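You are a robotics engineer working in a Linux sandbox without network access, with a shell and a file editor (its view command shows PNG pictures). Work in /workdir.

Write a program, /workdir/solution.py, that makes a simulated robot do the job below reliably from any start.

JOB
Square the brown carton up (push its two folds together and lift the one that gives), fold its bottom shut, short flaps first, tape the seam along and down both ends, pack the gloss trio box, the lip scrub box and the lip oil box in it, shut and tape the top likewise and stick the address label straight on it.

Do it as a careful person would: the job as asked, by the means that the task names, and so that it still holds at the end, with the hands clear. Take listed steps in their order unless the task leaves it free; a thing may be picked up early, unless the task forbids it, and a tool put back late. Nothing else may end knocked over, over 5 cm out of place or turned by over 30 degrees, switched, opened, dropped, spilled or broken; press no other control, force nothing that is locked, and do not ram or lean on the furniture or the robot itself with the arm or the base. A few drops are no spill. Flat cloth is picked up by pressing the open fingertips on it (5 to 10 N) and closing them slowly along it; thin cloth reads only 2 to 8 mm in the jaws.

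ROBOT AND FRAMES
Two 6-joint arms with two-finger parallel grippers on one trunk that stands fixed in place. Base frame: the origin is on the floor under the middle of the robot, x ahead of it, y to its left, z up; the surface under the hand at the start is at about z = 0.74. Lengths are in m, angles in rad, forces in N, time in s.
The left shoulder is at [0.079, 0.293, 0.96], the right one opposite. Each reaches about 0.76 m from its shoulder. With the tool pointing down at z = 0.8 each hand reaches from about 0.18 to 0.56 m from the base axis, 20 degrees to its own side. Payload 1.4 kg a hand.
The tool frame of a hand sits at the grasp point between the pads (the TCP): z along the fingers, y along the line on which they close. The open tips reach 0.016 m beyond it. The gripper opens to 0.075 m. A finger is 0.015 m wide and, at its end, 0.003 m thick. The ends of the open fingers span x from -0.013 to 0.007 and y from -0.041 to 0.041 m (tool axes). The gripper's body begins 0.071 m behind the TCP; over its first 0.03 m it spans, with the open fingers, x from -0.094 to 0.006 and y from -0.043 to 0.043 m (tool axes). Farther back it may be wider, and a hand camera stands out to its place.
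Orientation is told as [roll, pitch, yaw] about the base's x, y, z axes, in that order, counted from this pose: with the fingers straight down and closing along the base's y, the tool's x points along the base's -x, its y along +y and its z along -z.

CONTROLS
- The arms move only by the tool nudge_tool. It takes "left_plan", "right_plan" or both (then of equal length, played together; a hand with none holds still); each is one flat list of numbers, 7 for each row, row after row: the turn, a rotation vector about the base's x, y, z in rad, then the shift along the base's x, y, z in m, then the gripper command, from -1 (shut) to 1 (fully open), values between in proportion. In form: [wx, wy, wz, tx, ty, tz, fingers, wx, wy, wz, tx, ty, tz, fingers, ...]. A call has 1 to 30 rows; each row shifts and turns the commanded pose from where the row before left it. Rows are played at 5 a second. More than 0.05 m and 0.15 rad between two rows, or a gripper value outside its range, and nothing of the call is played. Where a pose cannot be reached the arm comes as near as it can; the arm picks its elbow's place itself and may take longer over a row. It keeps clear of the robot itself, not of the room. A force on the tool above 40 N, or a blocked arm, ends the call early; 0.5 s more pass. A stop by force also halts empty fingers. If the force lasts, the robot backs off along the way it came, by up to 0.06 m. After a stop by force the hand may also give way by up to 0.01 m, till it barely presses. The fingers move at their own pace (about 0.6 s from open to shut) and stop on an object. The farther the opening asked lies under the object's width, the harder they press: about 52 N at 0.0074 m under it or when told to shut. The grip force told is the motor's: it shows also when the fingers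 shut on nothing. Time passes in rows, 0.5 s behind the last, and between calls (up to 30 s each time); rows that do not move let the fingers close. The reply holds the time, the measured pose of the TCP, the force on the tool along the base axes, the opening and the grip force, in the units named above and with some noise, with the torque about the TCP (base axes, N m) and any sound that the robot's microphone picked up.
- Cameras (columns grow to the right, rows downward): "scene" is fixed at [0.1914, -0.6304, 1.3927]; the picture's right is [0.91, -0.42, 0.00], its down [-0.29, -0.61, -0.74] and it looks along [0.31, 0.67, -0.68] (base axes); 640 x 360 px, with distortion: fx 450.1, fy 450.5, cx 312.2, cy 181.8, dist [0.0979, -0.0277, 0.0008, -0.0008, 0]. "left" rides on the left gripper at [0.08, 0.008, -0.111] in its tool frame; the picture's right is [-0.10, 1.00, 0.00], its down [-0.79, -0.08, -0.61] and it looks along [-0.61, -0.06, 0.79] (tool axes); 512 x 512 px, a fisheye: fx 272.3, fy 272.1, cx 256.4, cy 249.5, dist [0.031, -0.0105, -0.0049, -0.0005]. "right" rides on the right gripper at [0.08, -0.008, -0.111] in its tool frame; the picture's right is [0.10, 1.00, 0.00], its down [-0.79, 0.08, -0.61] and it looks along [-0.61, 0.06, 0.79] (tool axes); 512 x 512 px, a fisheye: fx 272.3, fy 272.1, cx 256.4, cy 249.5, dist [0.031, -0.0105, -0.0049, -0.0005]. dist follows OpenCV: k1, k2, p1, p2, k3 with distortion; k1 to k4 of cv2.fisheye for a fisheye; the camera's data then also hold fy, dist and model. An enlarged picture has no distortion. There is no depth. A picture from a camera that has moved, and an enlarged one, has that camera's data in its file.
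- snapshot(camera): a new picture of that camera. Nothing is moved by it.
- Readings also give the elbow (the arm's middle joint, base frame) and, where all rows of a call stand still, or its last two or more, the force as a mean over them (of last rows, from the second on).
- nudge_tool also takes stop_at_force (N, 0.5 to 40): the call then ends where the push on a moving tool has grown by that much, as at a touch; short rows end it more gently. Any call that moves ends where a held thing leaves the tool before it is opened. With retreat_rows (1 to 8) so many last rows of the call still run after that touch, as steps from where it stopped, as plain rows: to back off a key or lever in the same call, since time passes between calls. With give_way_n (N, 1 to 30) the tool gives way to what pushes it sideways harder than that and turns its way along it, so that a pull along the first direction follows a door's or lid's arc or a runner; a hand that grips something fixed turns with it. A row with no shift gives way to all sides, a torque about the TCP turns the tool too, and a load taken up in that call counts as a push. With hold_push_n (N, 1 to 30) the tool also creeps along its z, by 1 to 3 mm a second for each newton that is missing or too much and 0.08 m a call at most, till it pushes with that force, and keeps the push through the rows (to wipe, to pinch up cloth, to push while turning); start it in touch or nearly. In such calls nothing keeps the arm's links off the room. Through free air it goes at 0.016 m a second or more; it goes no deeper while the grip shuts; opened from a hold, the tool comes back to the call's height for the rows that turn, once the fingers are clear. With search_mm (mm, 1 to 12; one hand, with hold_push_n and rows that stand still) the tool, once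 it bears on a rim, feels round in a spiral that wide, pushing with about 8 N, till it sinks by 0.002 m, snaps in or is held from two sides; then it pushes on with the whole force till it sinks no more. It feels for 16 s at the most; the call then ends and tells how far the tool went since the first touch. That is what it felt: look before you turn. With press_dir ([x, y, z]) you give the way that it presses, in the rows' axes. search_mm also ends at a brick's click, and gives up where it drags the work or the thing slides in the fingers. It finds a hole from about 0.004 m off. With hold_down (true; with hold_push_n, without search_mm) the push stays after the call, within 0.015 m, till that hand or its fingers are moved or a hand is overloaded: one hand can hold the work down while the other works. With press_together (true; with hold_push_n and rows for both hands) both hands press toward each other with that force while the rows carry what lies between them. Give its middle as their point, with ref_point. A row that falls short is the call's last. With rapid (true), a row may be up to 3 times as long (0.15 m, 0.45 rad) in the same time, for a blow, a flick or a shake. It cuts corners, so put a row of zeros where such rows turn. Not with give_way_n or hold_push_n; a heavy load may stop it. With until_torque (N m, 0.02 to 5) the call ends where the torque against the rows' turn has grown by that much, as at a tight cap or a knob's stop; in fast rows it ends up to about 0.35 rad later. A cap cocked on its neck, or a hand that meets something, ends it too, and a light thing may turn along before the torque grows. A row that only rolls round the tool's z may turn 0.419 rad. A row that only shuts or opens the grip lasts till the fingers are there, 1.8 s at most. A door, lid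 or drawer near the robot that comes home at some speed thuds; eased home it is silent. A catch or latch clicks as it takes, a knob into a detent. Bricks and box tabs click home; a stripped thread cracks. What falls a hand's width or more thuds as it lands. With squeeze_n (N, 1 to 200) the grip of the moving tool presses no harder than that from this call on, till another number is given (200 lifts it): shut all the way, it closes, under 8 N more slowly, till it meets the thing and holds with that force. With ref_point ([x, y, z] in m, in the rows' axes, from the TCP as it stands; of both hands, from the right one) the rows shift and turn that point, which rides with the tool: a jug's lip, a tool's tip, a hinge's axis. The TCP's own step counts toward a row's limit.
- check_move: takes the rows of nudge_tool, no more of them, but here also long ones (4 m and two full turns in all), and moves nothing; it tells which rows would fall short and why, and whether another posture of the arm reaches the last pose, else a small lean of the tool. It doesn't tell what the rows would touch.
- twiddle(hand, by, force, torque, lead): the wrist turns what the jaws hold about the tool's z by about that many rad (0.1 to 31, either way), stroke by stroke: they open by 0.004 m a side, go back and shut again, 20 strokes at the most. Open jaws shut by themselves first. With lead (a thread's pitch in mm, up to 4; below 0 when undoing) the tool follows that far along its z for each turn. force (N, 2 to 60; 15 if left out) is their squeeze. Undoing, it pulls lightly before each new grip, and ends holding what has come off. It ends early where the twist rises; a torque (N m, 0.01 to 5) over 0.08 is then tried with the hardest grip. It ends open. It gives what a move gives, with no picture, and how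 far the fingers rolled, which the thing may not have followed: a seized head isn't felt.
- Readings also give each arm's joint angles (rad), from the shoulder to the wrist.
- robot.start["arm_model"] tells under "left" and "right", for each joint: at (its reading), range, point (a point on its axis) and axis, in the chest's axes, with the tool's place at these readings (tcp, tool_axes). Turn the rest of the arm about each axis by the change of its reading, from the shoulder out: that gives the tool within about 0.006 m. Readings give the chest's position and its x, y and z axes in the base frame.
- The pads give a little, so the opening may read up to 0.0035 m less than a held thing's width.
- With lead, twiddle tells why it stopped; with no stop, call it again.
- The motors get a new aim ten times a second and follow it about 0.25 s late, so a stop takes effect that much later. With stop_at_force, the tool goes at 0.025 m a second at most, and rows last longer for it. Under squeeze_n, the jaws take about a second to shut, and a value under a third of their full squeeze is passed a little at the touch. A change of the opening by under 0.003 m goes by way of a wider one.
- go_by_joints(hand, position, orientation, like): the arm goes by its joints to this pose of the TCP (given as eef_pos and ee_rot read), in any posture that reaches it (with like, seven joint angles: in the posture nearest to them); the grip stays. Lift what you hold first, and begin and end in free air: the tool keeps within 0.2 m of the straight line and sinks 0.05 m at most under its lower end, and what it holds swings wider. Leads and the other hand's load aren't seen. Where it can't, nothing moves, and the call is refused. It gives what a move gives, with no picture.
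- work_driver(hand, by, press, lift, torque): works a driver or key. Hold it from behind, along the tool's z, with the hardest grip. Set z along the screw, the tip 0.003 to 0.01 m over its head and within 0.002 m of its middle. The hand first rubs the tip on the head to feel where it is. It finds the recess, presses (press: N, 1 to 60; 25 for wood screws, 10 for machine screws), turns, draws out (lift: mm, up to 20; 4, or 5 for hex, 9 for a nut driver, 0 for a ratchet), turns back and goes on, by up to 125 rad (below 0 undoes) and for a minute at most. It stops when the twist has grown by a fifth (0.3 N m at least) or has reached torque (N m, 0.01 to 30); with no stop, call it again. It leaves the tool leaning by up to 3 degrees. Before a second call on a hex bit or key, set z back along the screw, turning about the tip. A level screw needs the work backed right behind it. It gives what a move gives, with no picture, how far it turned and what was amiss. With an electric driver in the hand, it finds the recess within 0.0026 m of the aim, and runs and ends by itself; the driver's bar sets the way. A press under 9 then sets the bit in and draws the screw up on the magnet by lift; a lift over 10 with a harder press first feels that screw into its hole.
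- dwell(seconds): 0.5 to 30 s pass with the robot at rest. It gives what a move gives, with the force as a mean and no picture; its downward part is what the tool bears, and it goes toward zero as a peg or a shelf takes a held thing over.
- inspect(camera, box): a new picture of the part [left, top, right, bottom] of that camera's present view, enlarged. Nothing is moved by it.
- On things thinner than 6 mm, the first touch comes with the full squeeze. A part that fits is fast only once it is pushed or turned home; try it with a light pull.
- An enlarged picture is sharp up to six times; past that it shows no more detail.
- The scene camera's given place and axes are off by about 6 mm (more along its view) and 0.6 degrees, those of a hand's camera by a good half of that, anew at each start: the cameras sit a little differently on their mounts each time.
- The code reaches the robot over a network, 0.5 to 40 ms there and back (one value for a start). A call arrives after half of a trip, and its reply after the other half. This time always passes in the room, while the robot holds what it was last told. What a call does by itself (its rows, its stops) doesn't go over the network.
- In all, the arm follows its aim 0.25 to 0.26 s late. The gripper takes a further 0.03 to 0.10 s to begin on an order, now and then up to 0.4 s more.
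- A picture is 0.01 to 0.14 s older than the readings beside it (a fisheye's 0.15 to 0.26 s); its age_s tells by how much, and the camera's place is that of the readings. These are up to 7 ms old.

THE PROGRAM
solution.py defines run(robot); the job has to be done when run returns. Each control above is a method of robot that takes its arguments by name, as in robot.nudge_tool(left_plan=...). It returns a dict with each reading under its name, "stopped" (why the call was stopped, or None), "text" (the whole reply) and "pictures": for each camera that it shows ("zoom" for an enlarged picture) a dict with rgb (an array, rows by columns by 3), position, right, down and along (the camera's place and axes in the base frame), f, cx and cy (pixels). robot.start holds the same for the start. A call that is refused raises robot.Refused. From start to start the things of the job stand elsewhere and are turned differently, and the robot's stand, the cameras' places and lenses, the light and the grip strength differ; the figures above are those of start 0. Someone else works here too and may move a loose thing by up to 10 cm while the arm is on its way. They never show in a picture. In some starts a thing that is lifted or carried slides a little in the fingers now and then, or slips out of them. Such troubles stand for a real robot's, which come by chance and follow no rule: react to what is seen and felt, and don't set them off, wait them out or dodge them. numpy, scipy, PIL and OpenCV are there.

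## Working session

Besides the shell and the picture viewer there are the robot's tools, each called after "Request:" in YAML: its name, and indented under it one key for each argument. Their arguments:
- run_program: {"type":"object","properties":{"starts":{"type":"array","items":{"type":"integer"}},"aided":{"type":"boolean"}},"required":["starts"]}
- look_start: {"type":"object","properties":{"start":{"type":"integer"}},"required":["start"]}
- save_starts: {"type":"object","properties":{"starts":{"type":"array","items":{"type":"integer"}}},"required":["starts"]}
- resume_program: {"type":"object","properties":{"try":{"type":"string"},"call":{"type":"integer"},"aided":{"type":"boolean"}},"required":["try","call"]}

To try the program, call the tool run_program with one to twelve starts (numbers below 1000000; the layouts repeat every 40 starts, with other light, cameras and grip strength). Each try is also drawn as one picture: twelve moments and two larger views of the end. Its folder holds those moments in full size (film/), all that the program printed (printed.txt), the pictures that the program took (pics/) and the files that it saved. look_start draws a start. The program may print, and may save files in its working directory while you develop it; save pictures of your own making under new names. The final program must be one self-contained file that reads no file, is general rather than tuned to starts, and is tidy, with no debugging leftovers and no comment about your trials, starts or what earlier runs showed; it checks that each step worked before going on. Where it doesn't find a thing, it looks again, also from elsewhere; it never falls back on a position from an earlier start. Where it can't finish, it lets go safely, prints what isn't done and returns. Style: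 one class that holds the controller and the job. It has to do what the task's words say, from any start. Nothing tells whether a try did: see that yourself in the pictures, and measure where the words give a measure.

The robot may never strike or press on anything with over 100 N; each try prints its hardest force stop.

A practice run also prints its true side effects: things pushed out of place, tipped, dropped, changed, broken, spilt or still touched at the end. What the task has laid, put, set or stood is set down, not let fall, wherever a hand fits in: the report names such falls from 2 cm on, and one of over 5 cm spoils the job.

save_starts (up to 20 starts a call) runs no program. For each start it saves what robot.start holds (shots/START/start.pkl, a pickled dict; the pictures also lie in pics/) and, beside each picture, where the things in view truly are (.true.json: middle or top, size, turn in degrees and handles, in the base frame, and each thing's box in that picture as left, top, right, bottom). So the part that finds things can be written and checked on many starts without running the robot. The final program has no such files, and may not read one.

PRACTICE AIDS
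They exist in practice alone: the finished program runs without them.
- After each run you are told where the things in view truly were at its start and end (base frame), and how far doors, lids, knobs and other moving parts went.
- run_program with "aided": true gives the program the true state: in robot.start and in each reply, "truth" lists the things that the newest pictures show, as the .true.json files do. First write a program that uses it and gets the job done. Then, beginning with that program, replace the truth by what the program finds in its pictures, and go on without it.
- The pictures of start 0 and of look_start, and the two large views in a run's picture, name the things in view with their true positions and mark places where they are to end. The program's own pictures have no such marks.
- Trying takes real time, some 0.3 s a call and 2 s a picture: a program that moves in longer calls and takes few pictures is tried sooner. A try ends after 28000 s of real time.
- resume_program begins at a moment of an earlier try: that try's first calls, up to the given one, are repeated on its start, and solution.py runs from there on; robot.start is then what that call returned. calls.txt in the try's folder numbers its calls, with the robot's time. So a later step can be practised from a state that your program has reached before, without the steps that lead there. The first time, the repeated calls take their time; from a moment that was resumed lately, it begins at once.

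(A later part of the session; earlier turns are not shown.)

Request:
run_program:
  starts: [162,164,167,168,170,171,174,176,181,183,184,185]
  aided: true

```text
start 162: the program ran to its end; ended at 1687 s after 771 calls; force stops 0; side effects: none; picture: runs/056_start162/film.png
truly, at the start (base frame, m): gloss trio box middle [0.502, 0.077, 0.753], turned -14.0 degrees; brown carton inside top [0.423, -0.163, 0.823], turned -111.0 degrees; lip scrub box middle [0.272, 0.04, 0.76], turned -80.0 degrees; lip oil box middle [0.38, 0.081, 0.756], turned -100.0 degrees; address label middle [0.539, 0.219, 0.815], turned -78.0 degrees; brown carton left bottom flap middle [0.394, -0.12, 0.748], turned to 0.0 degrees (shut 90.0, open 0.0); brown carton front bottom flap middle [0.379, -0.146, 0.742], turned to 0.0 degrees (shut 90.0, open 0.0); brown carton left wall middle [0.475, -0.151, 0.748], turned to 2.0 degrees (shut 90.0, open 0.0); brown carton back bottom flap middle [0.322, -0.296, 0.751], turned to 0.0 degrees (shut 90.0, open 0.0); brown carton back wall middle [0.407, -0.328, 0.751], turned to 178.0 degrees (shut 90.0, open 0.0); brown carton right bottom flap middle [0.315, -0.325, 0.745], turned to -0.0 degrees (shut 90.0, open 0.0); brown carton right wall middle [0.396, -0.357, 0.745], turned to 2.0 degrees (shut 90.0, open 0.0); brown carton left top flap middle [0.557, -0.183, 0.748], turned to 0.0 degrees (shut 90.0, open 0.0); brown carton front top flap middle [0.55, -0.212, 0.742], turned to 0.0 degrees (shut 90.0, open 0.0); brown carton back top flap middle [0.492, -0.361, 0.751], turned to 0.0 degrees (shut 90.0, open 0.0); brown carton right top flap middle [0.478, -0.388, 0.745], turned to -0.0 degrees (shut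 90.0, open 0.0)
truly, at the end (base frame, m): brown carton middle [0.382, -0.115, 0.792], turned 148.0 degrees; address label middle [0.438, -0.014, 0.845], turned -123.0 degrees; brown carton right top flap middle [0.363, -0.005, 0.838], turned to 92.0 degrees (shut 90.0, open 0.0); red tape gun middle [0.446, -0.564, 0.769], turned -7.0 degrees; brown carton right wall middle [0.328, 0.015, 0.792], turned to 87.6 degrees (shut 90.0, open 0.0); label feeder middle [0.565, 0.224, 0.777], turned -78.0 degrees; brown carton back top flap middle [0.442, -0.008, 0.843], turned to 90.3 degrees (shut 90.0, open 0.0); brown carton back wall middle [0.464, 0.027, 0.792], turned to 92.4 degrees (shut 90.0, open 0.0); brown carton front top flap middle [0.404, -0.081, 0.843], turned to 90.3 degrees (shut 90.0, open 0.0); brown carton left top flap middle [0.482, -0.084, 0.837], turned to 93.6 degrees (shut 90.0, open 0.0); brown carton left wall middle [0.518, -0.104, 0.792], turned to 87.6 degrees (shut 90.0, open 0.0); brown carton front bottom flap middle [0.404, -0.081, 0.742], turned to 90.0 degrees (shut 90.0, open 0.0)
truly, parts that move: brown carton left bottom flap turns from 90 (shut) to 0 (open) degrees: 0 at the start, 0 to 159.6 on the way, 89.7 at the end; brown carton front bottom flap turns from 90 (shut) to 0 (open) degrees: 0 at the start, 0 to 90.5 on the way, 90 at the end; brown carton left wall turns from 90 (shut) to 0 (open) degrees: 2 at the start, 2 to 131.1 on the way, 87.6 at the end; brown carton back bottom flap turns from 90 (shut) to 0 (open) degrees: 0 at the start, -1.5 to 90.4 on the way, 90 at the end; brown carton back wall turns from 90 (shut) to 0 (open) degrees: 178 at the start, 48.9 to 178 on the way, 92.4 at the end; brown carton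 right bottom flap turns from 90 (shut) to 0 (open) degrees: -0 at the start, -0 to 157.7 on the way, 89.7 at the end; brown carton right wall turns from 90 (shut) to 0 (open) degrees: 2 at the start, 2 to 131.1 on the way, 87.6 at the end; brown carton left top flap turns from 90 (shut) to 0 (open) degrees: 0 at the start, -0.8 to 154.3 on the way, 93.6 at the end

start 164: the program ran to its end; ended at 1706 s after 775 calls; force stops 0; side effects: none; picture: runs/056_start164/film.png
truly, at the start (base frame, m): brown carton middle [0.47, -0.092, 0.742], turned -60.0 degrees; gloss trio box middle [0.403, 0.26, 0.753], turned 95.0 degrees; brown carton inside top [0.432, -0.115, 0.823], turned -60.0 degrees; lip scrub box middle [0.525, 0.157, 0.76], turned 168.0 degrees; lip oil box middle [0.62, 0.085, 0.756], turned -116.0 degrees; address label middle [0.681, 0.262, 0.815], turned -69.0 degrees; brown carton left bottom flap middle [0.38, -0.11, 0.748], turned to 0.0 degrees (shut 90.0, open 0.0); brown carton front bottom flap middle [0.391, -0.138, 0.742], turned to 0.0 degrees (shut 90.0, open 0.0); brown carton left wall middle [0.455, -0.066, 0.748], turned to 2.0 degrees (shut 90.0, open 0.0); brown carton back bottom flap middle [0.472, -0.276, 0.751], turned to 0.0 degrees (shut 90.0, open 0.0); brown carton right bottom flap middle [0.49, -0.301, 0.745], turned to -0.0 degrees (shut 90.0, open 0.0); brown carton left top flap middle [0.531, -0.022, 0.748], turned to 0.0 degrees (shut 90.0, open 0.0); brown carton back wall middle [0.551, -0.231, 0.751], turned to 178.0 degrees (shut 90.0, open 0.0); brown carton front top flap middle [0.549, -0.046, 0.742], turned to 0.0 degrees (shut 90.0, open 0.0); brown carton right wall middle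 [0.566, -0.257, 0.745], turned to 2.0 degrees (shut 90.0, open 0.0); brown carton back top flap middle [0.63, -0.185, 0.751], turned to 0.0 degrees (shut 90.0, open 0.0)
truly, at the end (base frame, m): brown carton middle [0.438, -0.114, 0.792], turned 150.0 degrees; address label middle [0.494, -0.012, 0.845], turned -121.0 degrees; brown carton right top flap middle [0.416, -0.004, 0.839], turned to 90.3 degrees (shut 90.0, open 0.0); brown carton right wall middle [0.38, 0.015, 0.792], turned to 87.7 degrees (shut 90.0, open 0.0); brown carton back top flap middle [0.495, -0.005, 0.843], turned to 90.3 degrees (shut 90.0, open 0.0); brown carton back wall middle [0.515, 0.031, 0.792], turned to 92.3 degrees (shut 90.0, open 0.0); brown carton front top flap middle [0.459, -0.079, 0.843], turned to 90.2 degrees (shut 90.0, open 0.0); brown carton right bottom flap middle [0.416, -0.004, 0.745], turned to 89.7 degrees (shut 90.0, open 0.0); red tape gun middle [0.587, -0.503, 0.769], turned -1.0 degrees; brown carton left top flap middle [0.537, -0.079, 0.839], turned to 90.0 degrees (shut 90.0, open 0.0)
truly, parts that move: brown carton left bottom flap turns from 90 (shut) to 0 (open) degrees: 0 at the start, 0 to 155 on the way, 89.7 at the end; brown carton front bottom flap turns from 90 (shut) to 0 (open) degrees: 0 at the start, -1 to 90.5 on the way, 90 at the end; brown carton left wall turns from 90 (shut) to 0 (open) degrees: 2 at the start, 2 to 130.2 on the way, 87.7 at the end; brown carton back bottom flap turns from 90 (shut) to 0 (open) degrees: 0 at the start, -2.1 to 90.4 on the way, 90 at the end; brown carton right bottom flap turns from 90 (shut) to 0 (open) degrees: -0 at the start, -0 to 155.5 on the way, 89.7 at the end; brown carton left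 top flap turns from 90 (shut) to 0 (open) degrees: 0 at the start, -0.1 to 146.9 on the way, 90 at the end; brown carton back wall turns from 90 (shut) to 0 (open) degrees: 178 at the start, 49.8 to 178 on the way, 92.3 at the end; brown carton front top flap turns from 90 (shut) to 0 (open) degrees: 0 at the start, -34.6 to 90.3 on the way, 90.2 at the end

start 167: the program ran to its end; ended at 1587 s after 712 calls; force stops 0; side effects: none; picture: runs/056_start167/film.png
truly, at the start (base frame, m): brown carton middle [0.437, -0.112, 0.742], turned -62.0 degrees; gloss trio box middle [0.34, 0.234, 0.753], turned -166.0 degrees; brown carton inside top [0.398, -0.133, 0.823], turned -62.0 degrees; lip scrub box middle [0.363, 0.123, 0.76], turned 21.0 degrees; lip oil box middle [0.479, 0.126, 0.756], turned 138.0 degrees; address label middle [0.59, 0.166, 0.815], turned -86.0 degrees; brown carton left bottom flap middle [0.346, -0.126, 0.748], turned to 0.0 degrees (shut 90.0, open 0.0); brown carton front bottom flap middle [0.357, -0.155, 0.742], turned to 0.0 degrees (shut 90.0, open 0.0); brown carton left wall middle [0.423, -0.085, 0.748], turned to 2.0 degrees (shut 90.0, open 0.0); brown carton left top flap middle [0.5, -0.044, 0.748], turned to 0.0 degrees (shut 90.0, open 0.0); brown carton back bottom flap middle [0.432, -0.296, 0.751], turned to 0.0 degrees (shut 90.0, open 0.0); brown carton front top flap middle [0.518, -0.068, 0.742], turned to 0.0 degrees (shut 90.0, open 0.0); brown carton back wall middle [0.513, -0.253, 0.751], turned to 178.0 degrees (shut 90.0, open 0.0); brown carton back top flap middle [0.593, -0.21, 0.751], turned to 0.0 degrees (shut 90.0, open 0.0); label feeder middle [0.616, 0.168, 0.777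], turned -86.0 degrees
truly, at the end (base frame, m): brown carton middle [0.382, -0.126, 0.792], turned 148.0 degrees; address label middle [0.437, -0.029, 0.845], turned -122.0 degrees; brown carton right top flap middle [0.363, -0.015, 0.837], turned to 93.5 degrees (shut 90.0, open 0.0); red tape gun middle [0.486, -0.536, 0.769], turned 8.0 degrees; brown carton right wall middle [0.328, 0.005, 0.792], turned to 87.6 degrees (shut 90.0, open 0.0); brown carton back top flap middle [0.442, -0.018, 0.843], turned to 90.3 degrees (shut 90.0, open 0.0); brown carton back wall middle [0.464, 0.016, 0.792], turned to 92.4 degrees (shut 90.0, open 0.0); brown carton front top flap middle [0.404, -0.091, 0.843], turned to 90.2 degrees (shut 90.0, open 0.0); label feeder middle [0.616, 0.168, 0.777], turned -86.0 degrees; brown carton left top flap middle [0.482, -0.094, 0.838], turned to 91.0 degrees (shut 90.0, open 0.0); brown carton left wall middle [0.517, -0.115, 0.792], turned to 87.6 degrees (shut 90.0, open 0.0); brown carton front bottom flap middle [0.404, -0.091, 0.742], turned to 90.0 degrees (shut 90.0, open 0.0)
truly, parts that move: brown carton left bottom flap turns from 90 (shut) to 0 (open) degrees: 0 at the start, 0 to 156.4 on the way, 89.7 at the end; brown carton front bottom flap turns from 90 (shut) to 0 (open) degrees: 0 at the start, 0 to 90.4 on the way, 90 at the end; brown carton left wall turns from 90 (shut) to 0 (open) degrees: 2 at the start, 2 to 135 on the way, 87.6 at the end; brown carton left top flap turns from 90 (shut) to 0 (open) degrees: 0 at the start, -1 to 150.6 on the way, 91 at the end; brown carton back bottom flap turns from 90 (shut) to 0 (open) degrees: 0 at the start, 0 to 90.4 on the way, 90 at the end; brown carton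 front top flap turns from 90 (shut) to 0 (open) degrees: 0 at the start, -36.7 to 90.4 on the way, 90.2 at the end; brown carton back wall turns from 90 (shut) to 0 (open) degrees: 178 at the start, 45 to 178 on the way, 92.4 at the end; brown carton back top flap turns from 90 (shut) to 0 (open) degrees: 0 at the start, -29 to 90.4 on the way, 90.3 at the end

start 168: the program ran to its end; ended at 1741 s after 768 calls; force stops 0; side effects: none; picture: runs/056_start168/film.png
truly, at the start (base frame, m): brown carton middle [0.407, -0.22, 0.742], turned -120.0 degrees; gloss trio box middle [0.462, 0.332, 0.753], turned -105.0 degrees; brown carton inside top [0.369, -0.198, 0.823], turned -120.0 degrees; lip scrub box middle [0.434, 0.039, 0.76], turned -53.0 degrees; lip oil box middle [0.261, 0.144, 0.756], turned 89.0 degrees; address label middle [0.542, 0.126, 0.815], turned -80.0 degrees; brown carton left bottom flap middle [0.346, -0.15, 0.748], turned to 0.0 degrees (shut 90.0, open 0.0); brown carton front bottom flap middle [0.328, -0.175, 0.742], turned to 0.0 degrees (shut 90.0, open 0.0); brown carton left wall middle [0.422, -0.193, 0.748], turned to 2.0 degrees (shut 90.0, open 0.0); brown carton back bottom flap middle [0.249, -0.314, 0.751], turned to 0.0 degrees (shut 90.0, open 0.0); brown carton back wall middle [0.329, -0.359, 0.751], turned to 178.0 degrees (shut 90.0, open 0.0); brown carton left top flap middle [0.498, -0.237, 0.748], turned to 0.0 degrees (shut 90.0, open 0.0); brown carton front top flap middle [0.487, -0.265, 0.742], turned to 0.0 degrees (shut 90.0, open 0.0); brown carton right bottom flap middle [0.238, -0.342, 0.745], turned to -0.0 degrees (shut 90.0, open 0.0); brown carton right wall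 middle [0.314, -0.385, 0.745], turned to 2.0 degrees (shut 90.0, open 0.0); brown carton back top flap middle [0.408, -0.404, 0.751], turned to 0.0 degrees (shut 90.0, open 0.0)
truly, at the end (base frame, m): brown carton middle [0.372, -0.188, 0.792], turned 148.0 degrees; address label middle [0.427, -0.088, 0.845], turned -122.0 degrees; brown carton front top flap middle [0.394, -0.154, 0.843], turned to 90.2 degrees (shut 90.0, open 0.0); red tape gun middle [0.42, -0.57, 0.769], turned 16.0 degrees; brown carton left top flap middle [0.474, -0.156, 0.837], turned to 93.4 degrees (shut 90.0, open 0.0); brown carton right top flap middle [0.354, -0.079, 0.839], turned to 90.0 degrees (shut 90.0, open 0.0); label feeder middle [0.568, 0.13, 0.777], turned -79.0 degrees; brown carton left wall middle [0.509, -0.176, 0.792], turned to 88.6 degrees (shut 90.0, open 0.0); brown carton back top flap middle [0.434, -0.082, 0.843], turned to 90.3 degrees (shut 90.0, open 0.0); brown carton right wall middle [0.319, -0.059, 0.792], turned to 88.6 degrees (shut 90.0, open 0.0); brown carton back wall middle [0.455, -0.047, 0.792], turned to 91.4 degrees (shut 90.0, open 0.0)
truly, parts that move: brown carton left bottom flap turns from 90 (shut) to 0 (open) degrees: 0 at the start, 0 to 155.1 on the way, 89.7 at the end; brown carton front bottom flap turns from 90 (shut) to 0 (open) degrees: 0 at the start, -0.9 to 90.5 on the way, 90 at the end; brown carton left wall turns from 90 (shut) to 0 (open) degrees: 2 at the start, 2 to 135 on the way, 88.6 at the end; brown carton back bottom flap turns from 90 (shut) to 0 (open) degrees: 0 at the start, -0.2 to 90.4 on the way, 90 at the end; brown carton back wall turns from 90 (shut) to 0 (open) degrees: 178 at the start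, 45 to 178 on the way, 91.4 at the end; brown carton left top flap turns from 90 (shut) to 0 (open) degrees: 0 at the start, -0.1 to 154.6 on the way, 93.4 at the end; brown carton front top flap turns from 90 (shut) to 0 (open) degrees: 0 at the start, -33.7 to 90.4 on the way, 90.2 at the end; brown carton right bottom flap turns from 90 (shut) to 0 (open) degrees: -0 at the start, -0 to 156.7 on the way, 89.7 at the end
Trying to square the carton up: the carton does not stay square.

start 170: the program ran to its end; ended at 1792 s after 803 calls; force stops 1, the hardest at 40 N; side effects: none; picture: runs/056_start170/film.png
truly, at the start (base frame, m): brown carton middle [0.389, -0.069, 0.742], turned -89.0 degrees; gloss trio box middle [0.301, 0.168, 0.753], turned -110.0 degrees; brown carton inside top [0.345, -0.07, 0.823], turned -89.0 degrees; lip scrub box middle [0.567, 0.395, 0.76], turned 128.0 degrees; lip oil box middle [0.407, 0.194, 0.756], turned -104.0 degrees; address label middle [0.583, 0.23, 0.815], turned -104.0 degrees; brown carton left bottom flap middle [0.301, -0.04, 0.748], turned to 0.0 degrees (shut 90.0, open 0.0); brown carton front bottom flap middle [0.298, -0.071, 0.742], turned to 0.0 degrees (shut 90.0, open 0.0); brown carton left wall middle [0.389, -0.039, 0.748], turned to 2.0 degrees (shut 90.0, open 0.0); brown carton back bottom flap middle [0.301, -0.23, 0.751], turned to 0.0 degrees (shut 90.0, open 0.0); brown carton back wall middle [0.392, -0.229, 0.751], turned to 178.0 degrees (shut 90.0, open 0.0); brown carton left top flap middle [0.476, -0.037, 0.748], turned to 0.0 degrees (shut 90.0, open 0.0); brown carton front top flap middle [0.481, -0.067, 0.742], turned to 0.0 degrees (shut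 90.0, open 0.0); brown carton right bottom flap middle [0.306, -0.261, 0.745], turned to -0.0 degrees (shut 90.0, open 0.0); brown carton right wall middle [0.393, -0.259, 0.745], turned to 2.0 degrees (shut 90.0, open 0.0); brown carton back top flap middle [0.484, -0.227, 0.751], turned to 0.0 degrees (shut 90.0, open 0.0)
truly, at the end (base frame, m): brown carton middle [0.376, -0.107, 0.792], turned 150.0 degrees; address label middle [0.423, -0.005, 0.845], turned -119.0 degrees; red tape gun middle [0.44, -0.491, 0.769], turned 1.0 degrees; brown carton right top flap middle [0.353, 0.002, 0.839], turned to 90.0 degrees (shut 90.0, open 0.0); brown carton right wall middle [0.317, 0.021, 0.792], turned to 87.7 degrees (shut 90.0, open 0.0); brown carton back top flap middle [0.432, 0.003, 0.843], turned to 90.3 degrees (shut 90.0, open 0.0); brown carton back wall middle [0.452, 0.038, 0.792], turned to 92.3 degrees (shut 90.0, open 0.0); brown carton front top flap middle [0.396, -0.071, 0.843], turned to 90.2 degrees (shut 90.0, open 0.0); label feeder middle [0.608, 0.223, 0.777], turned -104.0 degrees; brown carton left top flap middle [0.475, -0.071, 0.838], turned to 91.3 degrees (shut 90.0, open 0.0); brown carton left wall middle [0.511, -0.09, 0.792], turned to 87.7 degrees (shut 90.0, open 0.0); brown carton front bottom flap middle [0.396, -0.071, 0.742], turned to 90.0 degrees (shut 90.0, open 0.0)
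truly, parts that move: brown carton left bottom flap turns from 90 (shut) to 0 (open) degrees: 0 at the start, 0 to 154 on the way, 89.7 at the end; brown carton front bottom flap turns from 90 (shut) to 0 (open) degrees: 0 at the start, -1.7 to 90.4 on the way, 90 at the end; brown carton left wall turns from 90 (shut) to 0 (open) degrees: 2 at the start, 2 to 135 on the way, 87.7 at the end; brown carton back bottom flap turns from 90 (shut) to 0 (open) degrees: 0 at the start, -2.7 to 90.4 on the way, 90 at the end; brown carton back wall turns from 90 (shut) to 0 (open) degrees: 178 at the start, 45 to 178 on the way, 92.3 at the end; brown carton left top flap turns from 90 (shut) to 0 (open) degrees: 0 at the start, -0.3 to 151.1 on the way, 91.3 at the end; brown carton front top flap turns from 90 (shut) to 0 (open) degrees: 0 at the start, -35.7 to 90.4 on the way, 90.2 at the end; brown carton right bottom flap turns from 90 (shut) to 0 (open) degrees: -0 at the start, -0 to 154.5 on the way, 89.7 at the end
Trying to square the carton up: neither fold gives.
Trying to pack the lip scrub box: a move was stopped (stopped in row 10 (left hand): the held thing left the tool; the commanded pose is now the measured one).
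Trying to stick the label on: a move was stopped (stopped in row 2 (left hand): the force on the tool passed its limit at 40 N (the readings are from after the stop); the commanded pose is now the measured one).

start 171: the program ran to its end; ended at 1235 s after 577 calls; force stops 2, the hardest at 41 N; side effects: none; picture: runs/056_start171/film.png
truly, at the start (base frame, m): gloss trio box middle [0.366, -0.014, 0.753], turned -43.0 degrees; brown carton inside top [0.431, -0.224, 0.823], turned -119.0 degrees; lip scrub box middle [0.389, 0.259, 0.76], turned 33.0 degrees; lip oil box middle [0.551, 0.024, 0.756], turned 43.0 degrees; address label middle [0.634, 0.184, 0.815], turned -109.0 degrees; brown carton front bottom flap middle [0.39, -0.201, 0.742], turned to 0.0 degrees (shut 90.0, open 0.0); brown carton left bottom flap middle [0.408, -0.177, 0.748], turned to 0.0 degrees (shut 90.0, open 0.0); brown carton back bottom flap middle [0.313, -0.342, 0.751], turned to 0.0 degrees (shut 90.0, open 0.0); brown carton left wall middle [0.484, -0.219, 0.748], turned to 2.0 degrees (shut 90.0, open 0.0); brown carton right bottom flap middle [0.302, -0.37, 0.745], turned to -0.0 degrees (shut 90.0, open 0.0); brown carton back wall middle [0.393, -0.385, 0.751], turned to 178.0 degrees (shut 90.0, open 0.0); brown carton right wall middle [0.379, -0.412, 0.745], turned to 2.0 degrees (shut 90.0, open 0.0); brown carton left top flap middle [0.561, -0.261, 0.748], turned to 0.0 degrees (shut 90.0, open 0.0); brown carton front top flap middle [0.55, -0.289, 0.742], turned to 0.0 degrees (shut 90.0, open 0.0); brown carton back top flap middle [0.473, -0.429, 0.751], turned to 0.0 degrees (shut 90.0, open 0.0); brown carton right top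 flap middle [0.456, -0.454, 0.745], turned to -0.0 degrees (shut 90.0, open 0.0)
truly, at the end (base frame, m): brown carton middle [0.39, -0.083, 0.871], turned -37.0 degrees; gloss trio box middle [0.339, 0.347, 0.753], turned 11.0 degrees; brown carton inside top [0.439, -0.018, 0.916], turned -37.0 degrees; lip scrub box middle [0.389, 0.259, 0.76], turned 33.0 degrees; lip oil box middle [0.3, 0.218, 0.756], turned -18.0 degrees; address label middle [0.634, 0.184, 0.815], turned -109.0 degrees; brown carton left wall middle [0.352, 0.048, 0.871], turned to 87.6 degrees (shut 90.0, open 0.0); brown carton left bottom flap middle [0.383, 0.022, 0.915], turned to 93.9 degrees (shut 90.0, open 0.0); brown carton back bottom flap middle [0.469, 0.011, 0.922], turned to 90.2 degrees (shut 90.0, open 0.0); brown carton back wall middle [0.493, 0.044, 0.871], turned to 92.4 degrees (shut 90.0, open 0.0); brown carton left top flap middle [0.352, 0.047, 0.784], turned to 1.0 degrees (shut 90.0, open 0.0); brown carton front bottom flap middle [0.414, -0.051, 0.922], turned to 90.4 degrees (shut 90.0, open 0.0); red tape gun middle [0.515, -0.522, 0.769], turned 59.0 degrees; brown carton right bottom flap middle [0.499, -0.061, 0.918], turned to 90.7 degrees (shut 90.0, open 0.0); brown carton front top flap middle [0.389, -0.084, 0.78], turned to -0.9 degrees (shut 90.0, open 0.0); label feeder middle [0.659, 0.176, 0.777], turned -109.0 degrees
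truly, parts that move: brown carton front bottom flap turns from 90 (shut) to 0 (open) degrees: 0 at the start, -35.1 to 90.4 on the way, 90.4 at the end; brown carton left bottom flap turns from 90 (shut) to 0 (open) degrees: 0 at the start, -0.4 to 155.5 on the way, 93.9 at the end; brown carton back bottom flap turns from 90 (shut) to 0 (open) degrees: 0 at the start, -31.2 to 90.3 on the way, 90.2 at the end; brown carton left wall turns from 90 (shut) to 0 (open) degrees: 2 at the start, 2 to 134.5 on the way, 87.6 at the end; brown carton right bottom flap turns from 90 (shut) to 0 (open) degrees: -0 at the start, -0 to 149.8 on the way, 90.7 at the end; brown carton back wall turns from 90 (shut) to 0 (open) degrees: 178 at the start, 45.5 to 178 on the way, 92.4 at the end; brown carton right wall turns from 90 (shut) to 0 (open) degrees: 2 at the start, 2 to 134.5 on the way, 87.6 at the end; brown carton left top flap turns from 90 (shut) to 0 (open) degrees: 0 at the start, 0 to 1.6 on the way, 1 at the end
Trying to fold the bottom's short flaps: a short flap does not go down.
Trying to fold the bottom's short flaps: a move was stopped (stopped in row 3 (right hand): the force on the tool passed its limit at 41 N (the readings are from after the stop); the commanded pose is now the measured one).
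Trying to tape the bottom: the tape gun is held up.
Trying to tape the bottom: a move was stopped (stopped in row 5 (right hand): the arm was blocked; the commanded pose is now the measured one).
Not done: tape the bottom; turn the carton over; pack the gloss trio box; pack the lip scrub box; pack the lip oil box; fold the top's short flaps; fold the top's long flaps; tape the top; put the tape gun back; stick the label on

start 174: the program ran to its end; ended at 1649 s after 722 calls; force stops 0; side effects: none; picture: runs/056_start174/film.png
truly, at the start (base frame, m): gloss trio box middle [0.375, 0.044, 0.753], turned 27.0 degrees; brown carton inside top [0.484, -0.18, 0.823], turned -121.0 degrees; lip scrub box middle [0.483, 0.262, 0.76], turned 103.0 degrees; lip oil box middle [0.364, 0.238, 0.756], turned -40.0 degrees; address label middle [0.628, 0.11, 0.815], turned -95.0 degrees; brown carton front bottom flap middle [0.444, -0.156, 0.742], turned to 0.0 degrees (shut 90.0, open 0.0); brown carton left bottom flap middle [0.462, -0.132, 0.748], turned to 0.0 degrees (shut 90.0, open 0.0); brown carton back bottom flap middle [0.362, -0.294, 0.751], turned to 0.0 degrees (shut 90.0, open 0.0); brown carton right bottom flap middle [0.351, -0.322, 0.745], turned to -0.0 degrees (shut 90.0, open 0.0); brown carton left wall middle [0.538, -0.176, 0.748], turned to 2.0 degrees (shut 90.0, open 0.0); brown carton back wall middle [0.441, -0.34, 0.751], turned to 178.0 degrees (shut 90.0, open 0.0); brown carton right wall middle [0.426, -0.366, 0.745], turned to 2.0 degrees (shut 90.0, open 0.0); brown carton left top flap middle [0.613, -0.221, 0.748], turned to 0.0 degrees (shut 90.0, open 0.0); label feeder middle [0.654, 0.108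, 0.777], turned -95.0 degrees; brown carton front top flap middle [0.601, -0.249, 0.742], turned to 0.0 degrees (shut 90.0, open 0.0); brown carton back top flap middle [0.52, -0.386, 0.751], turned to 0.0 degrees (shut 90.0, open 0.0)
truly, at the end (base frame, m): brown carton middle [0.387, -0.153, 0.792], turned 149.0 degrees; address label middle [0.445, -0.05, 0.845], turned -120.0 degrees; brown carton front top flap middle [0.407, -0.118, 0.843], turned to 90.2 degrees (shut 90.0, open 0.0); red tape gun middle [0.483, -0.585, 0.769], turned 9.0 degrees; brown carton right top flap middle [0.365, -0.043, 0.838], turned to 92.1 degrees (shut 90.0, open 0.0); brown carton right wall middle [0.329, -0.024, 0.792], turned to 87.6 degrees (shut 90.0, open 0.0); brown carton back top flap middle [0.444, -0.044, 0.843], turned to 90.3 degrees (shut 90.0, open 0.0); brown carton left top flap middle [0.486, -0.119, 0.837], turned to 93.1 degrees (shut 90.0, open 0.0); brown carton back wall middle [0.464, -0.009, 0.792], turned to 92.4 degrees (shut 90.0, open 0.0); brown carton front bottom flap middle [0.407, -0.118, 0.742], turned to 90.0 degrees (shut 90.0, open 0.0); brown carton left wall middle [0.522, -0.138, 0.792], turned to 87.6 degrees (shut 90.0, open 0.0); label feeder middle [0.654, 0.108, 0.777], turned -95.0 degrees
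truly, parts that move: brown carton front bottom flap turns from 90 (shut) to 0 (open) degrees: 0 at the start, -0.8 to 90.5 on the way, 90 at the end; brown carton left bottom flap turns from 90 (shut) to 0 (open) degrees: 0 at the start, 0 to 158 on the way, 89.7 at the end; brown carton back bottom flap turns from 90 (shut) to 0 (open) degrees: 0 at the start, -1.4 to 90.4 on the way, 90 at the end; brown carton right bottom flap turns from 90 (shut) to 0 (open) degrees: -0 at the start, -0 to 159.2 on the way, 89.7 at the end; brown carton left wall turns from 90 (shut) to 0 (open) degrees: 2 at the start, 2 to 135 on the way, 87.6 at the end; brown carton back wall turns from 90 (shut) to 0 (open) degrees: 178 at the start, 45 to 178 on the way, 92.4 at the end; brown carton right wall turns from 90 (shut) to 0 (open) degrees: 2 at the start, 2 to 135 on the way, 87.6 at the end; brown carton left top flap turns from 90 (shut) to 0 (open) degrees: 0 at the start, -0.7 to 154.1 on the way, 93.1 at the end

start 176: the program ran to its end; ended at 789 s after 266 calls; force stops 0; side effects: none; picture: runs/056_start176/film.png
truly, at the start (base frame, m): gloss trio box middle [0.435, 0.261, 0.753], turned 22.0 degrees; brown carton inside top [0.507, -0.119, 0.823], turned -114.0 degrees; lip scrub box middle [0.511, 0.168, 0.76], turned -63.0 degrees; lip oil box middle [0.696, 0.362, 0.756], turned -158.0 degrees; address label middle [0.691, 0.124, 0.815], turned -106.0 degrees; brown carton back bottom flap middle [0.399, -0.246, 0.751], turned to 0.0 degrees (shut 90.0, open 0.0); brown carton front bottom flap middle [0.464, -0.1, 0.742], turned to 0.0 degrees (shut 90.0, open 0.0); brown carton right bottom flap middle [0.39, -0.275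, 0.745], turned to -0.0 degrees (shut 90.0, open 0.0); brown carton left bottom flap middle [0.48, -0.074, 0.748], turned to 0.0 degrees (shut 90.0, open 0.0); brown carton back wall middle [0.482, -0.284, 0.751], turned to 178.0 degrees (shut 90.0, open 0.0); brown carton right wall middle [0.47, -0.311, 0.745], turned to 2.0 degrees (shut 90.0, open 0.0); brown carton left wall middle [0.56, -0.11, 0.748], turned to 2.0 degrees (shut 90.0, open 0.0); brown carton back top flap middle [0.566, -0.321, 0.751], turned to 0.0 degrees (shut 90.0, open 0.0); brown carton right top flap middle [0.55, -0.347, 0.745], turned to -0.0 degrees (shut 90.0, open 0.0); brown carton front top flap middle [0.631, -0.175, 0.742], turned to 0.0 degrees (shut 90.0, open 0.0); brown carton left top flap middle [0.64, -0.146, 0.748], turned to 0.0 degrees (shut 90.0, open 0.0)
truly, at the end (base frame, m): brown carton middle [0.419, 0.096, 0.871], turned -89.0 degrees; gloss trio box middle [0.435, 0.266, 0.753], turned 19.0 degrees; brown carton inside top [0.501, 0.097, 0.916], turned -89.0 degrees; lip scrub box middle [0.361, 0.338, 0.76], turned 8.0 degrees; lip oil box middle [0.696, 0.362, 0.756], turned -158.0 degrees; address label middle [0.691, 0.124, 0.815], turned -106.0 degrees; brown carton left bottom flap middle [0.497, 0.185, 0.959], turned to -0.0 degrees (shut 90.0, open 0.0); brown carton front bottom flap middle [0.42, 0.096, 0.963], turned to 1.0 degrees (shut 90.0, open 0.0); brown carton left wall middle [0.497, 0.185, 0.871], turned to 72.5 degrees (shut 90.0, open 0.0); brown carton left top flap middle [0.497, 0.184, 0.784], turned to 0.4 degrees (shut 90.0, open 0.0); brown carton front top flap middle [0.419, 0.096, 0.78], turned to 0.8 degrees (shut 90.0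, open 0.0); brown carton back bottom flap middle [0.576, 0.05, 0.963], turned to 0.1 degrees (shut 90.0, open 0.0); brown carton right bottom flap middle [0.498, -0.038, 0.959], turned to 1.5 degrees (shut 90.0, open 0.0); brown carton back wall middle [0.576, 0.05, 0.871], turned to 107.5 degrees (shut 90.0, open 0.0); brown carton right wall middle [0.498, -0.039, 0.871], turned to 72.5 degrees (shut 90.0, open 0.0); red tape gun middle [0.519, -0.568, 0.769], turned 6.0 degrees
truly, parts that move: brown carton back bottom flap turns from 90 (shut) to 0 (open) degrees: 0 at the start, 0 to 0.1 on the way, 0.1 at the end; brown carton front bottom flap turns from 90 (shut) to 0 (open) degrees: 0 at the start, -1 to 1.1 on the way, 1 at the end; brown carton right bottom flap turns from 90 (shut) to 0 (open) degrees: -0 at the start, -0 to 1.6 on the way, 1.5 at the end; brown carton left bottom flap turns from 90 (shut) to 0 (open) degrees: 0 at the start, 0 to 0 on the way, -0 at the end; brown carton back wall turns from 90 (shut) to 0 (open) degrees: 178 at the start, 45 to 178 on the way, 107.5 at the end; brown carton right wall turns from 90 (shut) to 0 (open) degrees: 2 at the start, 2 to 135 on the way, 72.5 at the end; brown carton left wall turns from 90 (shut) to 0 (open) degrees: 2 at the start, 2 to 135 on the way, 72.5 at the end; brown carton back top flap turns from 90 (shut) to 0 (open) degrees: 0 at the start, 0 to 0.4 on the way, 0.4 at the end
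Trying to stand the carton bottom up: the carton does not stand up.
Trying to stand the carton bottom up: the left arm cannot reach a place on its way.
Trying to stand the carton bottom up: the hands find no way to turn the carton.
Not done: stand the carton bottom up; fold the bottom's short flaps; fold the bottom's long flaps; tape the bottom; turn the carton over; pack the gloss trio box; pack the lip scrub box; pack the lip oil box; fold the top's short flaps; fold the top's long flaps; tape the top; put the tape gun back; stick the label on

start 181: the program ran to its end; ended at 1727 s after 760 calls; force stops 0; side effects: none; picture: runs/056_start181/film.png
truly, at the start (base frame, m): gloss trio box middle [0.665, 0.297, 0.753], turned 100.0 degrees; brown carton inside top [0.488, -0.13, 0.823], turned -126.0 degrees; lip scrub box middle [0.364, -0.062, 0.76], turned 128.0 degrees; lip oil box middle [0.41, 0.12, 0.756], turned -134.0 degrees; address label middle [0.639, 0.104, 0.815], turned -90.0 degrees; brown carton back bottom flap middle [0.356, -0.231, 0.751], turned to 0.0 degrees (shut 90.0, open 0.0); brown carton right bottom flap middle [0.342, -0.258, 0.745], turned to -0.0 degrees (shut 90.0, open 0.0); brown carton front bottom flap middle [0.45, -0.102, 0.742], turned to 0.0 degrees (shut 90.0, open 0.0); brown carton back wall middle [0.43, -0.285, 0.751], turned to 178.0 degrees (shut 90.0, open 0.0); brown carton left bottom flap middle [0.471, -0.08, 0.748], turned to 0.0 degrees (shut 90.0, open 0.0); brown carton right wall middle [0.412, -0.31, 0.745], turned to 2.0 degrees (shut 90.0, open 0.0); brown carton left wall middle [0.542, -0.132, 0.748], turned to 2.0 degrees (shut 90.0, open 0.0); brown carton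 back top flap middle [0.504, -0.339, 0.751], turned to 0.0 degrees (shut 90.0, open 0.0); brown carton right top flap middle [0.483, -0.361, 0.745], turned to -0.0 degrees (shut 90.0, open 0.0); brown carton front top flap middle [0.598, -0.21, 0.742], turned to 0.0 degrees (shut 90.0, open 0.0); brown carton left top flap middle [0.613, -0.183, 0.748], turned to 0.0 degrees (shut 90.0, open 0.0)
truly, at the end (base frame, m): brown carton middle [0.512, -0.211, 0.792], turned 170.0 degrees; address label middle [0.53, -0.094, 0.845], turned -100.0 degrees; red tape gun middle [0.49, -0.57, 0.769], turned 11.0 degrees; brown carton front top flap middle [0.518, -0.171, 0.843], turned to 90.2 degrees (shut 90.0, open 0.0); brown carton right top flap middle [0.452, -0.116, 0.838], turned to 91.1 degrees (shut 90.0, open 0.0); brown carton right wall middle [0.412, -0.111, 0.792], turned to 87.6 degrees (shut 90.0, open 0.0); brown carton back top flap middle [0.526, -0.089, 0.843], turned to 90.3 degrees (shut 90.0, open 0.0); brown carton left top flap middle [0.592, -0.143, 0.838], turned to 91.3 degrees (shut 90.0, open 0.0)
truly, parts that move: brown carton back bottom flap turns from 90 (shut) to 0 (open) degrees: 0 at the start, 0 to 90.4 on the way, 90 at the end; brown carton right bottom flap turns from 90 (shut) to 0 (open) degrees: -0 at the start, -0 to 156.5 on the way, 89.7 at the end; brown carton front bottom flap turns from 90 (shut) to 0 (open) degrees: 0 at the start, 0 to 90.4 on the way, 90 at the end; brown carton back wall turns from 90 (shut) to 0 (open) degrees: 178 at the start, 45 to 178 on the way, 92.4 at the end; brown carton left bottom flap turns from 90 (shut) to 0 (open) degrees: 0 at the start, 0 to 156.3 on the way, 89.7 at the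 end; brown carton right wall turns from 90 (shut) to 0 (open) degrees: 2 at the start, 2 to 135 on the way, 87.6 at the end; brown carton left wall turns from 90 (shut) to 0 (open) degrees: 2 at the start, 2 to 135 on the way, 87.6 at the end; brown carton back top flap turns from 90 (shut) to 0 (open) degrees: 0 at the start, -34 to 90.3 on the way, 90.3 at the end

start 183: the program ran to its end; ended at 1711 s after 762 calls; force stops 0; side effects: none; picture: runs/056_start183/film.png
truly, at the start (base frame, m): brown carton middle [0.464, -0.168, 0.742], turned -90.0 degrees; gloss trio box middle [0.315, 0.1, 0.753], turned -172.0 degrees; brown carton inside top [0.419, -0.168, 0.823], turned -90.0 degrees; lip scrub box middle [0.461, 0.299, 0.76], turned 115.0 degrees; lip oil box middle [0.48, 0.055, 0.756], turned -54.0 degrees; address label middle [0.578, 0.112, 0.815], turned -90.0 degrees; brown carton left bottom flap middle [0.377, -0.138, 0.748], turned to 0.0 degrees (shut 90.0, open 0.0); brown carton front bottom flap middle [0.373, -0.168, 0.742], turned to 0.0 degrees (shut 90.0, open 0.0); brown carton left wall middle [0.464, -0.138, 0.748], turned to 2.0 degrees (shut 90.0, open 0.0); brown carton back bottom flap middle [0.373, -0.328, 0.751], turned to 0.0 degrees (shut 90.0, open 0.0); brown carton right bottom flap middle [0.377, -0.358, 0.745], turned to -0.0 degrees (shut 90.0, open 0.0); brown carton back wall middle [0.464, -0.328, 0.751], turned to 178.0 degrees (shut 90.0, open 0.0); brown carton left top flap middle [0.551, -0.138, 0.748], turned to 0.0 degrees (shut 90.0, open 0.0); brown carton front top flap middle [0.555, -0.168, 0.742], turned to 0.0 degrees (shut 90.0, open 0.0); label feeder middle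 [0.604, 0.112, 0.777], turned -90.0 degrees; brown carton right wall middle [0.464, -0.358, 0.745], turned to 2.0 degrees (shut 90.0, open 0.0)
truly, at the end (base frame, m): brown carton middle [0.398, -0.194, 0.792], turned 150.0 degrees; address label middle [0.451, -0.092, 0.845], turned -119.0 degrees; brown carton front top flap middle [0.418, -0.159, 0.843], turned to 90.2 degrees (shut 90.0, open 0.0); red tape gun middle [0.483, -0.569, 0.769], turned 10.0 degrees; brown carton left top flap middle [0.497, -0.158, 0.838], turned to 91.9 degrees (shut 90.0, open 0.0); brown carton right top flap middle [0.375, -0.085, 0.839], turned to 90.0 degrees (shut 90.0, open 0.0); brown carton left wall middle [0.533, -0.177, 0.792], turned to 87.7 degrees (shut 90.0, open 0.0); brown carton back top flap middle [0.454, -0.084, 0.843], turned to 90.3 degrees (shut 90.0, open 0.0); brown carton right wall middle [0.339, -0.066, 0.792], turned to 87.7 degrees (shut 90.0, open 0.0); label feeder middle [0.604, 0.112, 0.777], turned -90.0 degrees; brown carton back wall middle [0.474, -0.049, 0.792], turned to 92.3 degrees (shut 90.0, open 0.0)
truly, parts that move: brown carton left bottom flap turns from 90 (shut) to 0 (open) degrees: 0 at the start, 0 to 158.7 on the way, 89.7 at the end; brown carton front bottom flap turns from 90 (shut) to 0 (open) degrees: 0 at the start, -1.7 to 90.5 on the way, 90 at the end; brown carton left wall turns from 90 (shut) to 0 (open) degrees: 2 at the start, 2 to 135 on the way, 87.7 at the end; brown carton back bottom flap turns from 90 (shut) to 0 (open) degrees: 0 at the start, -2.8 to 90.4 on the way, 90 at the end; brown carton right bottom flap turns from 90 (shut) to 0 (open) degrees: -0 at the start, -0 to 152.8 on the way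, 89.7 at the end; brown carton back wall turns from 90 (shut) to 0 (open) degrees: 178 at the start, 45 to 178 on the way, 92.3 at the end; brown carton left top flap turns from 90 (shut) to 0 (open) degrees: 0 at the start, -0.7 to 152 on the way, 91.9 at the end; brown carton front top flap turns from 90 (shut) to 0 (open) degrees: 0 at the start, -34.9 to 90.4 on the way, 90.2 at the end

start 184: the program ran to its end; ended at 1611 s after 731 calls; force stops 0; side effects: none; picture: runs/056_start184/film.png
truly, at the start (base frame, m): brown carton middle [0.461, -0.186, 0.742], turned -95.0 degrees; gloss trio box middle [0.417, 0.133, 0.753], turned 166.0 degrees; brown carton inside top [0.416, -0.182, 0.823], turned -95.0 degrees; lip scrub box middle [0.488, 0.332, 0.76], turned 48.0 degrees; lip oil box middle [0.584, 0.049, 0.756], turned -178.0 degrees; address label middle [0.593, 0.18, 0.815], turned -68.0 degrees; brown carton left bottom flap middle [0.377, -0.148, 0.748], turned to 0.0 degrees (shut 90.0, open 0.0); brown carton front bottom flap middle [0.37, -0.178, 0.742], turned to 0.0 degrees (shut 90.0, open 0.0); brown carton left wall middle [0.464, -0.156, 0.748], turned to 2.0 degrees (shut 90.0, open 0.0); brown carton back bottom flap middle [0.355, -0.337, 0.751], turned to 0.0 degrees (shut 90.0, open 0.0); brown carton right bottom flap middle [0.356, -0.367, 0.745], turned to -0.0 degrees (shut 90.0, open 0.0); brown carton left top flap middle [0.551, -0.164, 0.748], turned to 0.0 degrees (shut 90.0, open 0.0); brown carton back wall middle [0.446, -0.345, 0.751], turned to 178.0 degrees (shut 90.0, open 0.0); brown carton front top flap middle [0.552, -0.195, 0.742], turned to 0.0 degrees (shut 90.0, open 0.0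); brown carton right wall middle [0.443, -0.376, 0.745], turned to 2.0 degrees (shut 90.0, open 0.0); label feeder middle [0.617, 0.19, 0.777], turned -68.0 degrees
truly, at the end (base frame, m): brown carton middle [0.374, -0.154, 0.792], turned 148.0 degrees; address label middle [0.429, -0.053, 0.845], turned -123.0 degrees; red tape gun middle [0.448, -0.546, 0.769], turned 16.0 degrees; brown carton front top flap middle [0.395, -0.12, 0.843], turned to 90.2 degrees (shut 90.0, open 0.0); brown carton right top flap middle [0.355, -0.044, 0.839], turned to 90.0 degrees (shut 90.0, open 0.0); brown carton right wall middle [0.32, -0.024, 0.792], turned to 87.8 degrees (shut 90.0, open 0.0); brown carton left top flap middle [0.474, -0.122, 0.839], turned to 90.7 degrees (shut 90.0, open 0.0); brown carton back top flap middle [0.434, -0.047, 0.843], turned to 90.3 degrees (shut 90.0, open 0.0); brown carton back wall middle [0.455, -0.013, 0.792], turned to 92.2 degrees (shut 90.0, open 0.0); label feeder middle [0.617, 0.19, 0.777], turned -68.0 degrees; brown carton left wall middle [0.509, -0.143, 0.792], turned to 87.8 degrees (shut 90.0, open 0.0); brown carton front bottom flap middle [0.395, -0.12, 0.742], turned to 90.0 degrees (shut 90.0, open 0.0)
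truly, parts that move: brown carton left bottom flap turns from 90 (shut) to 0 (open) degrees: 0 at the start, 0 to 153.5 on the way, 89.7 at the end; brown carton front bottom flap turns from 90 (shut) to 0 (open) degrees: 0 at the start, -1.9 to 90.5 on the way, 90 at the end; brown carton left wall turns from 90 (shut) to 0 (open) degrees: 2 at the start, 2 to 132.6 on the way, 87.8 at the end; brown carton back bottom flap turns from 90 (shut) to 0 (open) degrees: 0 at the start, -3.2 to 90.4 on the way, 90 at the end; brown carton right bottom flap turns from 90 (shut) to 0 (open) degrees: -0 at the start, -0 to 153.2 on the way, 89.7 at the end; brown carton left top flap turns from 90 (shut) to 0 (open) degrees: 0 at the start, -0.3 to 150.1 on the way, 90.7 at the end; brown carton back wall turns from 90 (shut) to 0 (open) degrees: 178 at the start, 47.4 to 178 on the way, 92.2 at the end; brown carton front top flap turns from 90 (shut) to 0 (open) degrees: 0 at the start, -32.3 to 90.3 on the way, 90.2 at the end

start 185: the program ran to its end; ended at 123 s after 56 calls; force stops 0; side effects: none; picture: runs/056_start185/film.png
truly, at the start (base frame, m): gloss trio box middle [0.346, 0.186, 0.753], turned -108.0 degrees; brown carton inside top [0.516, -0.149, 0.823], turned -109.0 degrees; lip scrub box middle [0.508, 0.306, 0.76], turned -149.0 degrees; lip oil box middle [0.493, 0.09, 0.756], turned -104.0 degrees; address label middle [0.635, 0.208, 0.815], turned -99.0 degrees; brown carton front bottom flap middle [0.471, -0.134, 0.742], turned to 0.0 degrees (shut 90.0, open 0.0); brown carton left bottom flap middle [0.485, -0.106, 0.748], turned to 0.0 degrees (shut 90.0, open 0.0); brown carton back bottom flap middle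 [0.42, -0.285, 0.751], turned to 0.0 degrees (shut 90.0, open 0.0); brown carton right bottom flap middle [0.414, -0.315, 0.745], turned to -0.0 degrees (shut 90.0, open 0.0); brown carton left wall middle [0.567, -0.134, 0.748], turned to 2.0 degrees (shut 90.0, open 0.0); brown carton back wall middle [0.507, -0.314, 0.751], turned to 178.0 degrees (shut 90.0, open 0.0); brown carton right wall middle [0.497, -0.343, 0.745], turned to 2.0 degrees (shut 90.0, open 0.0); label feeder middle [0.661, 0.204, 0.777], turned -99.0 degrees; brown carton left top flap middle [0.65, -0.162, 0.748], turned to 0.0 degrees (shut 90.0, open 0.0); brown carton front top flap middle [0.644, -0.192, 0.742], turned to 0.0 degrees (shut 90.0, open 0.0); brown carton back top flap middle [0.593, -0.344, 0.751], turned to 0.0 degrees (shut 90.0, open 0.0)
truly, at the end (base frame, m): gloss trio box middle [0.346, 0.186, 0.753], turned -108.0 degrees; brown carton inside top [0.516, -0.149, 0.823], turned -109.0 degrees; lip scrub box middle [0.508, 0.306, 0.76], turned -149.0 degrees; lip oil box middle [0.493, 0.09, 0.756], turned -104.0 degrees; address label middle [0.635, 0.208, 0.815], turned -99.0 degrees; brown carton back bottom flap middle [0.42, -0.285, 0.751], turned to 0.0 degrees (shut 90.0, open 0.0); brown carton right wall middle [0.497, -0.343, 0.745], turned to 2.0 degrees (shut 90.0, open 0.0); brown carton back wall middle [0.507, -0.314, 0.751], turned to 178.0 degrees (shut 90.0, open 0.0); red tape gun middle [0.503, -0.549, 0.769], turned -14.0 degrees; brown carton back top flap middle [0.593, -0.344, 0.751], turned to 0.0 degrees (shut 90.0, open 0.0); brown carton front bottom flap middle [0.471, -0.134, 0.742], turned to 0.0 degrees (shut 90.0, open 0.0);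 label feeder middle [0.661, 0.204, 0.777], turned -99.0 degrees; brown carton left bottom flap middle [0.485, -0.106, 0.748], turned to 0.0 degrees (shut 90.0, open 0.0)
truly, parts that move: brown carton front bottom flap turns from 90 (shut) to 0 (open) degrees: 0 at the start, 0 to 0 on the way, 0 at the end; brown carton left bottom flap turns from 90 (shut) to 0 (open) degrees: 0 at the start, 0 to 0 on the way, 0 at the end; brown carton back bottom flap turns from 90 (shut) to 0 (open) degrees: 0 at the start, 0 to 0 on the way, 0 at the end; brown carton right bottom flap turns from 90 (shut) to 0 (open) degrees: -0 at the start, -0 to -0 on the way, -0 at the end; brown carton left wall turns from 90 (shut) to 0 (open) degrees: 2 at the start, 2 to 2 on the way, 2 at the end; brown carton back wall turns from 90 (shut) to 0 (open) degrees: 178 at the start, 178 to 178 on the way, 178 at the end; brown carton right wall turns from 90 (shut) to 0 (open) degrees: 2 at the start, 2 to 2 on the way, 2 at the end; brown carton left top flap turns from 90 (shut) to 0 (open) degrees: 0 at the start, 0 to 0 on the way, 0 at the end
Trying to find the things: the left camera cannot be brought near enough.
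Trying to find the things: the left arm finds no free way.
Trying to find the things: the left arm finds no free way.
Not done: find the things; make room; square the carton up; stand the carton bottom up; fold the bottom's short flaps; fold the bottom's long flaps; tape the bottom; turn the carton over; pack the gloss trio box; pack the lip scrub box; pack the lip oil box; fold the top's short flaps; fold the top's long flaps; tape the top; put the tape gun back; stick the label on
```

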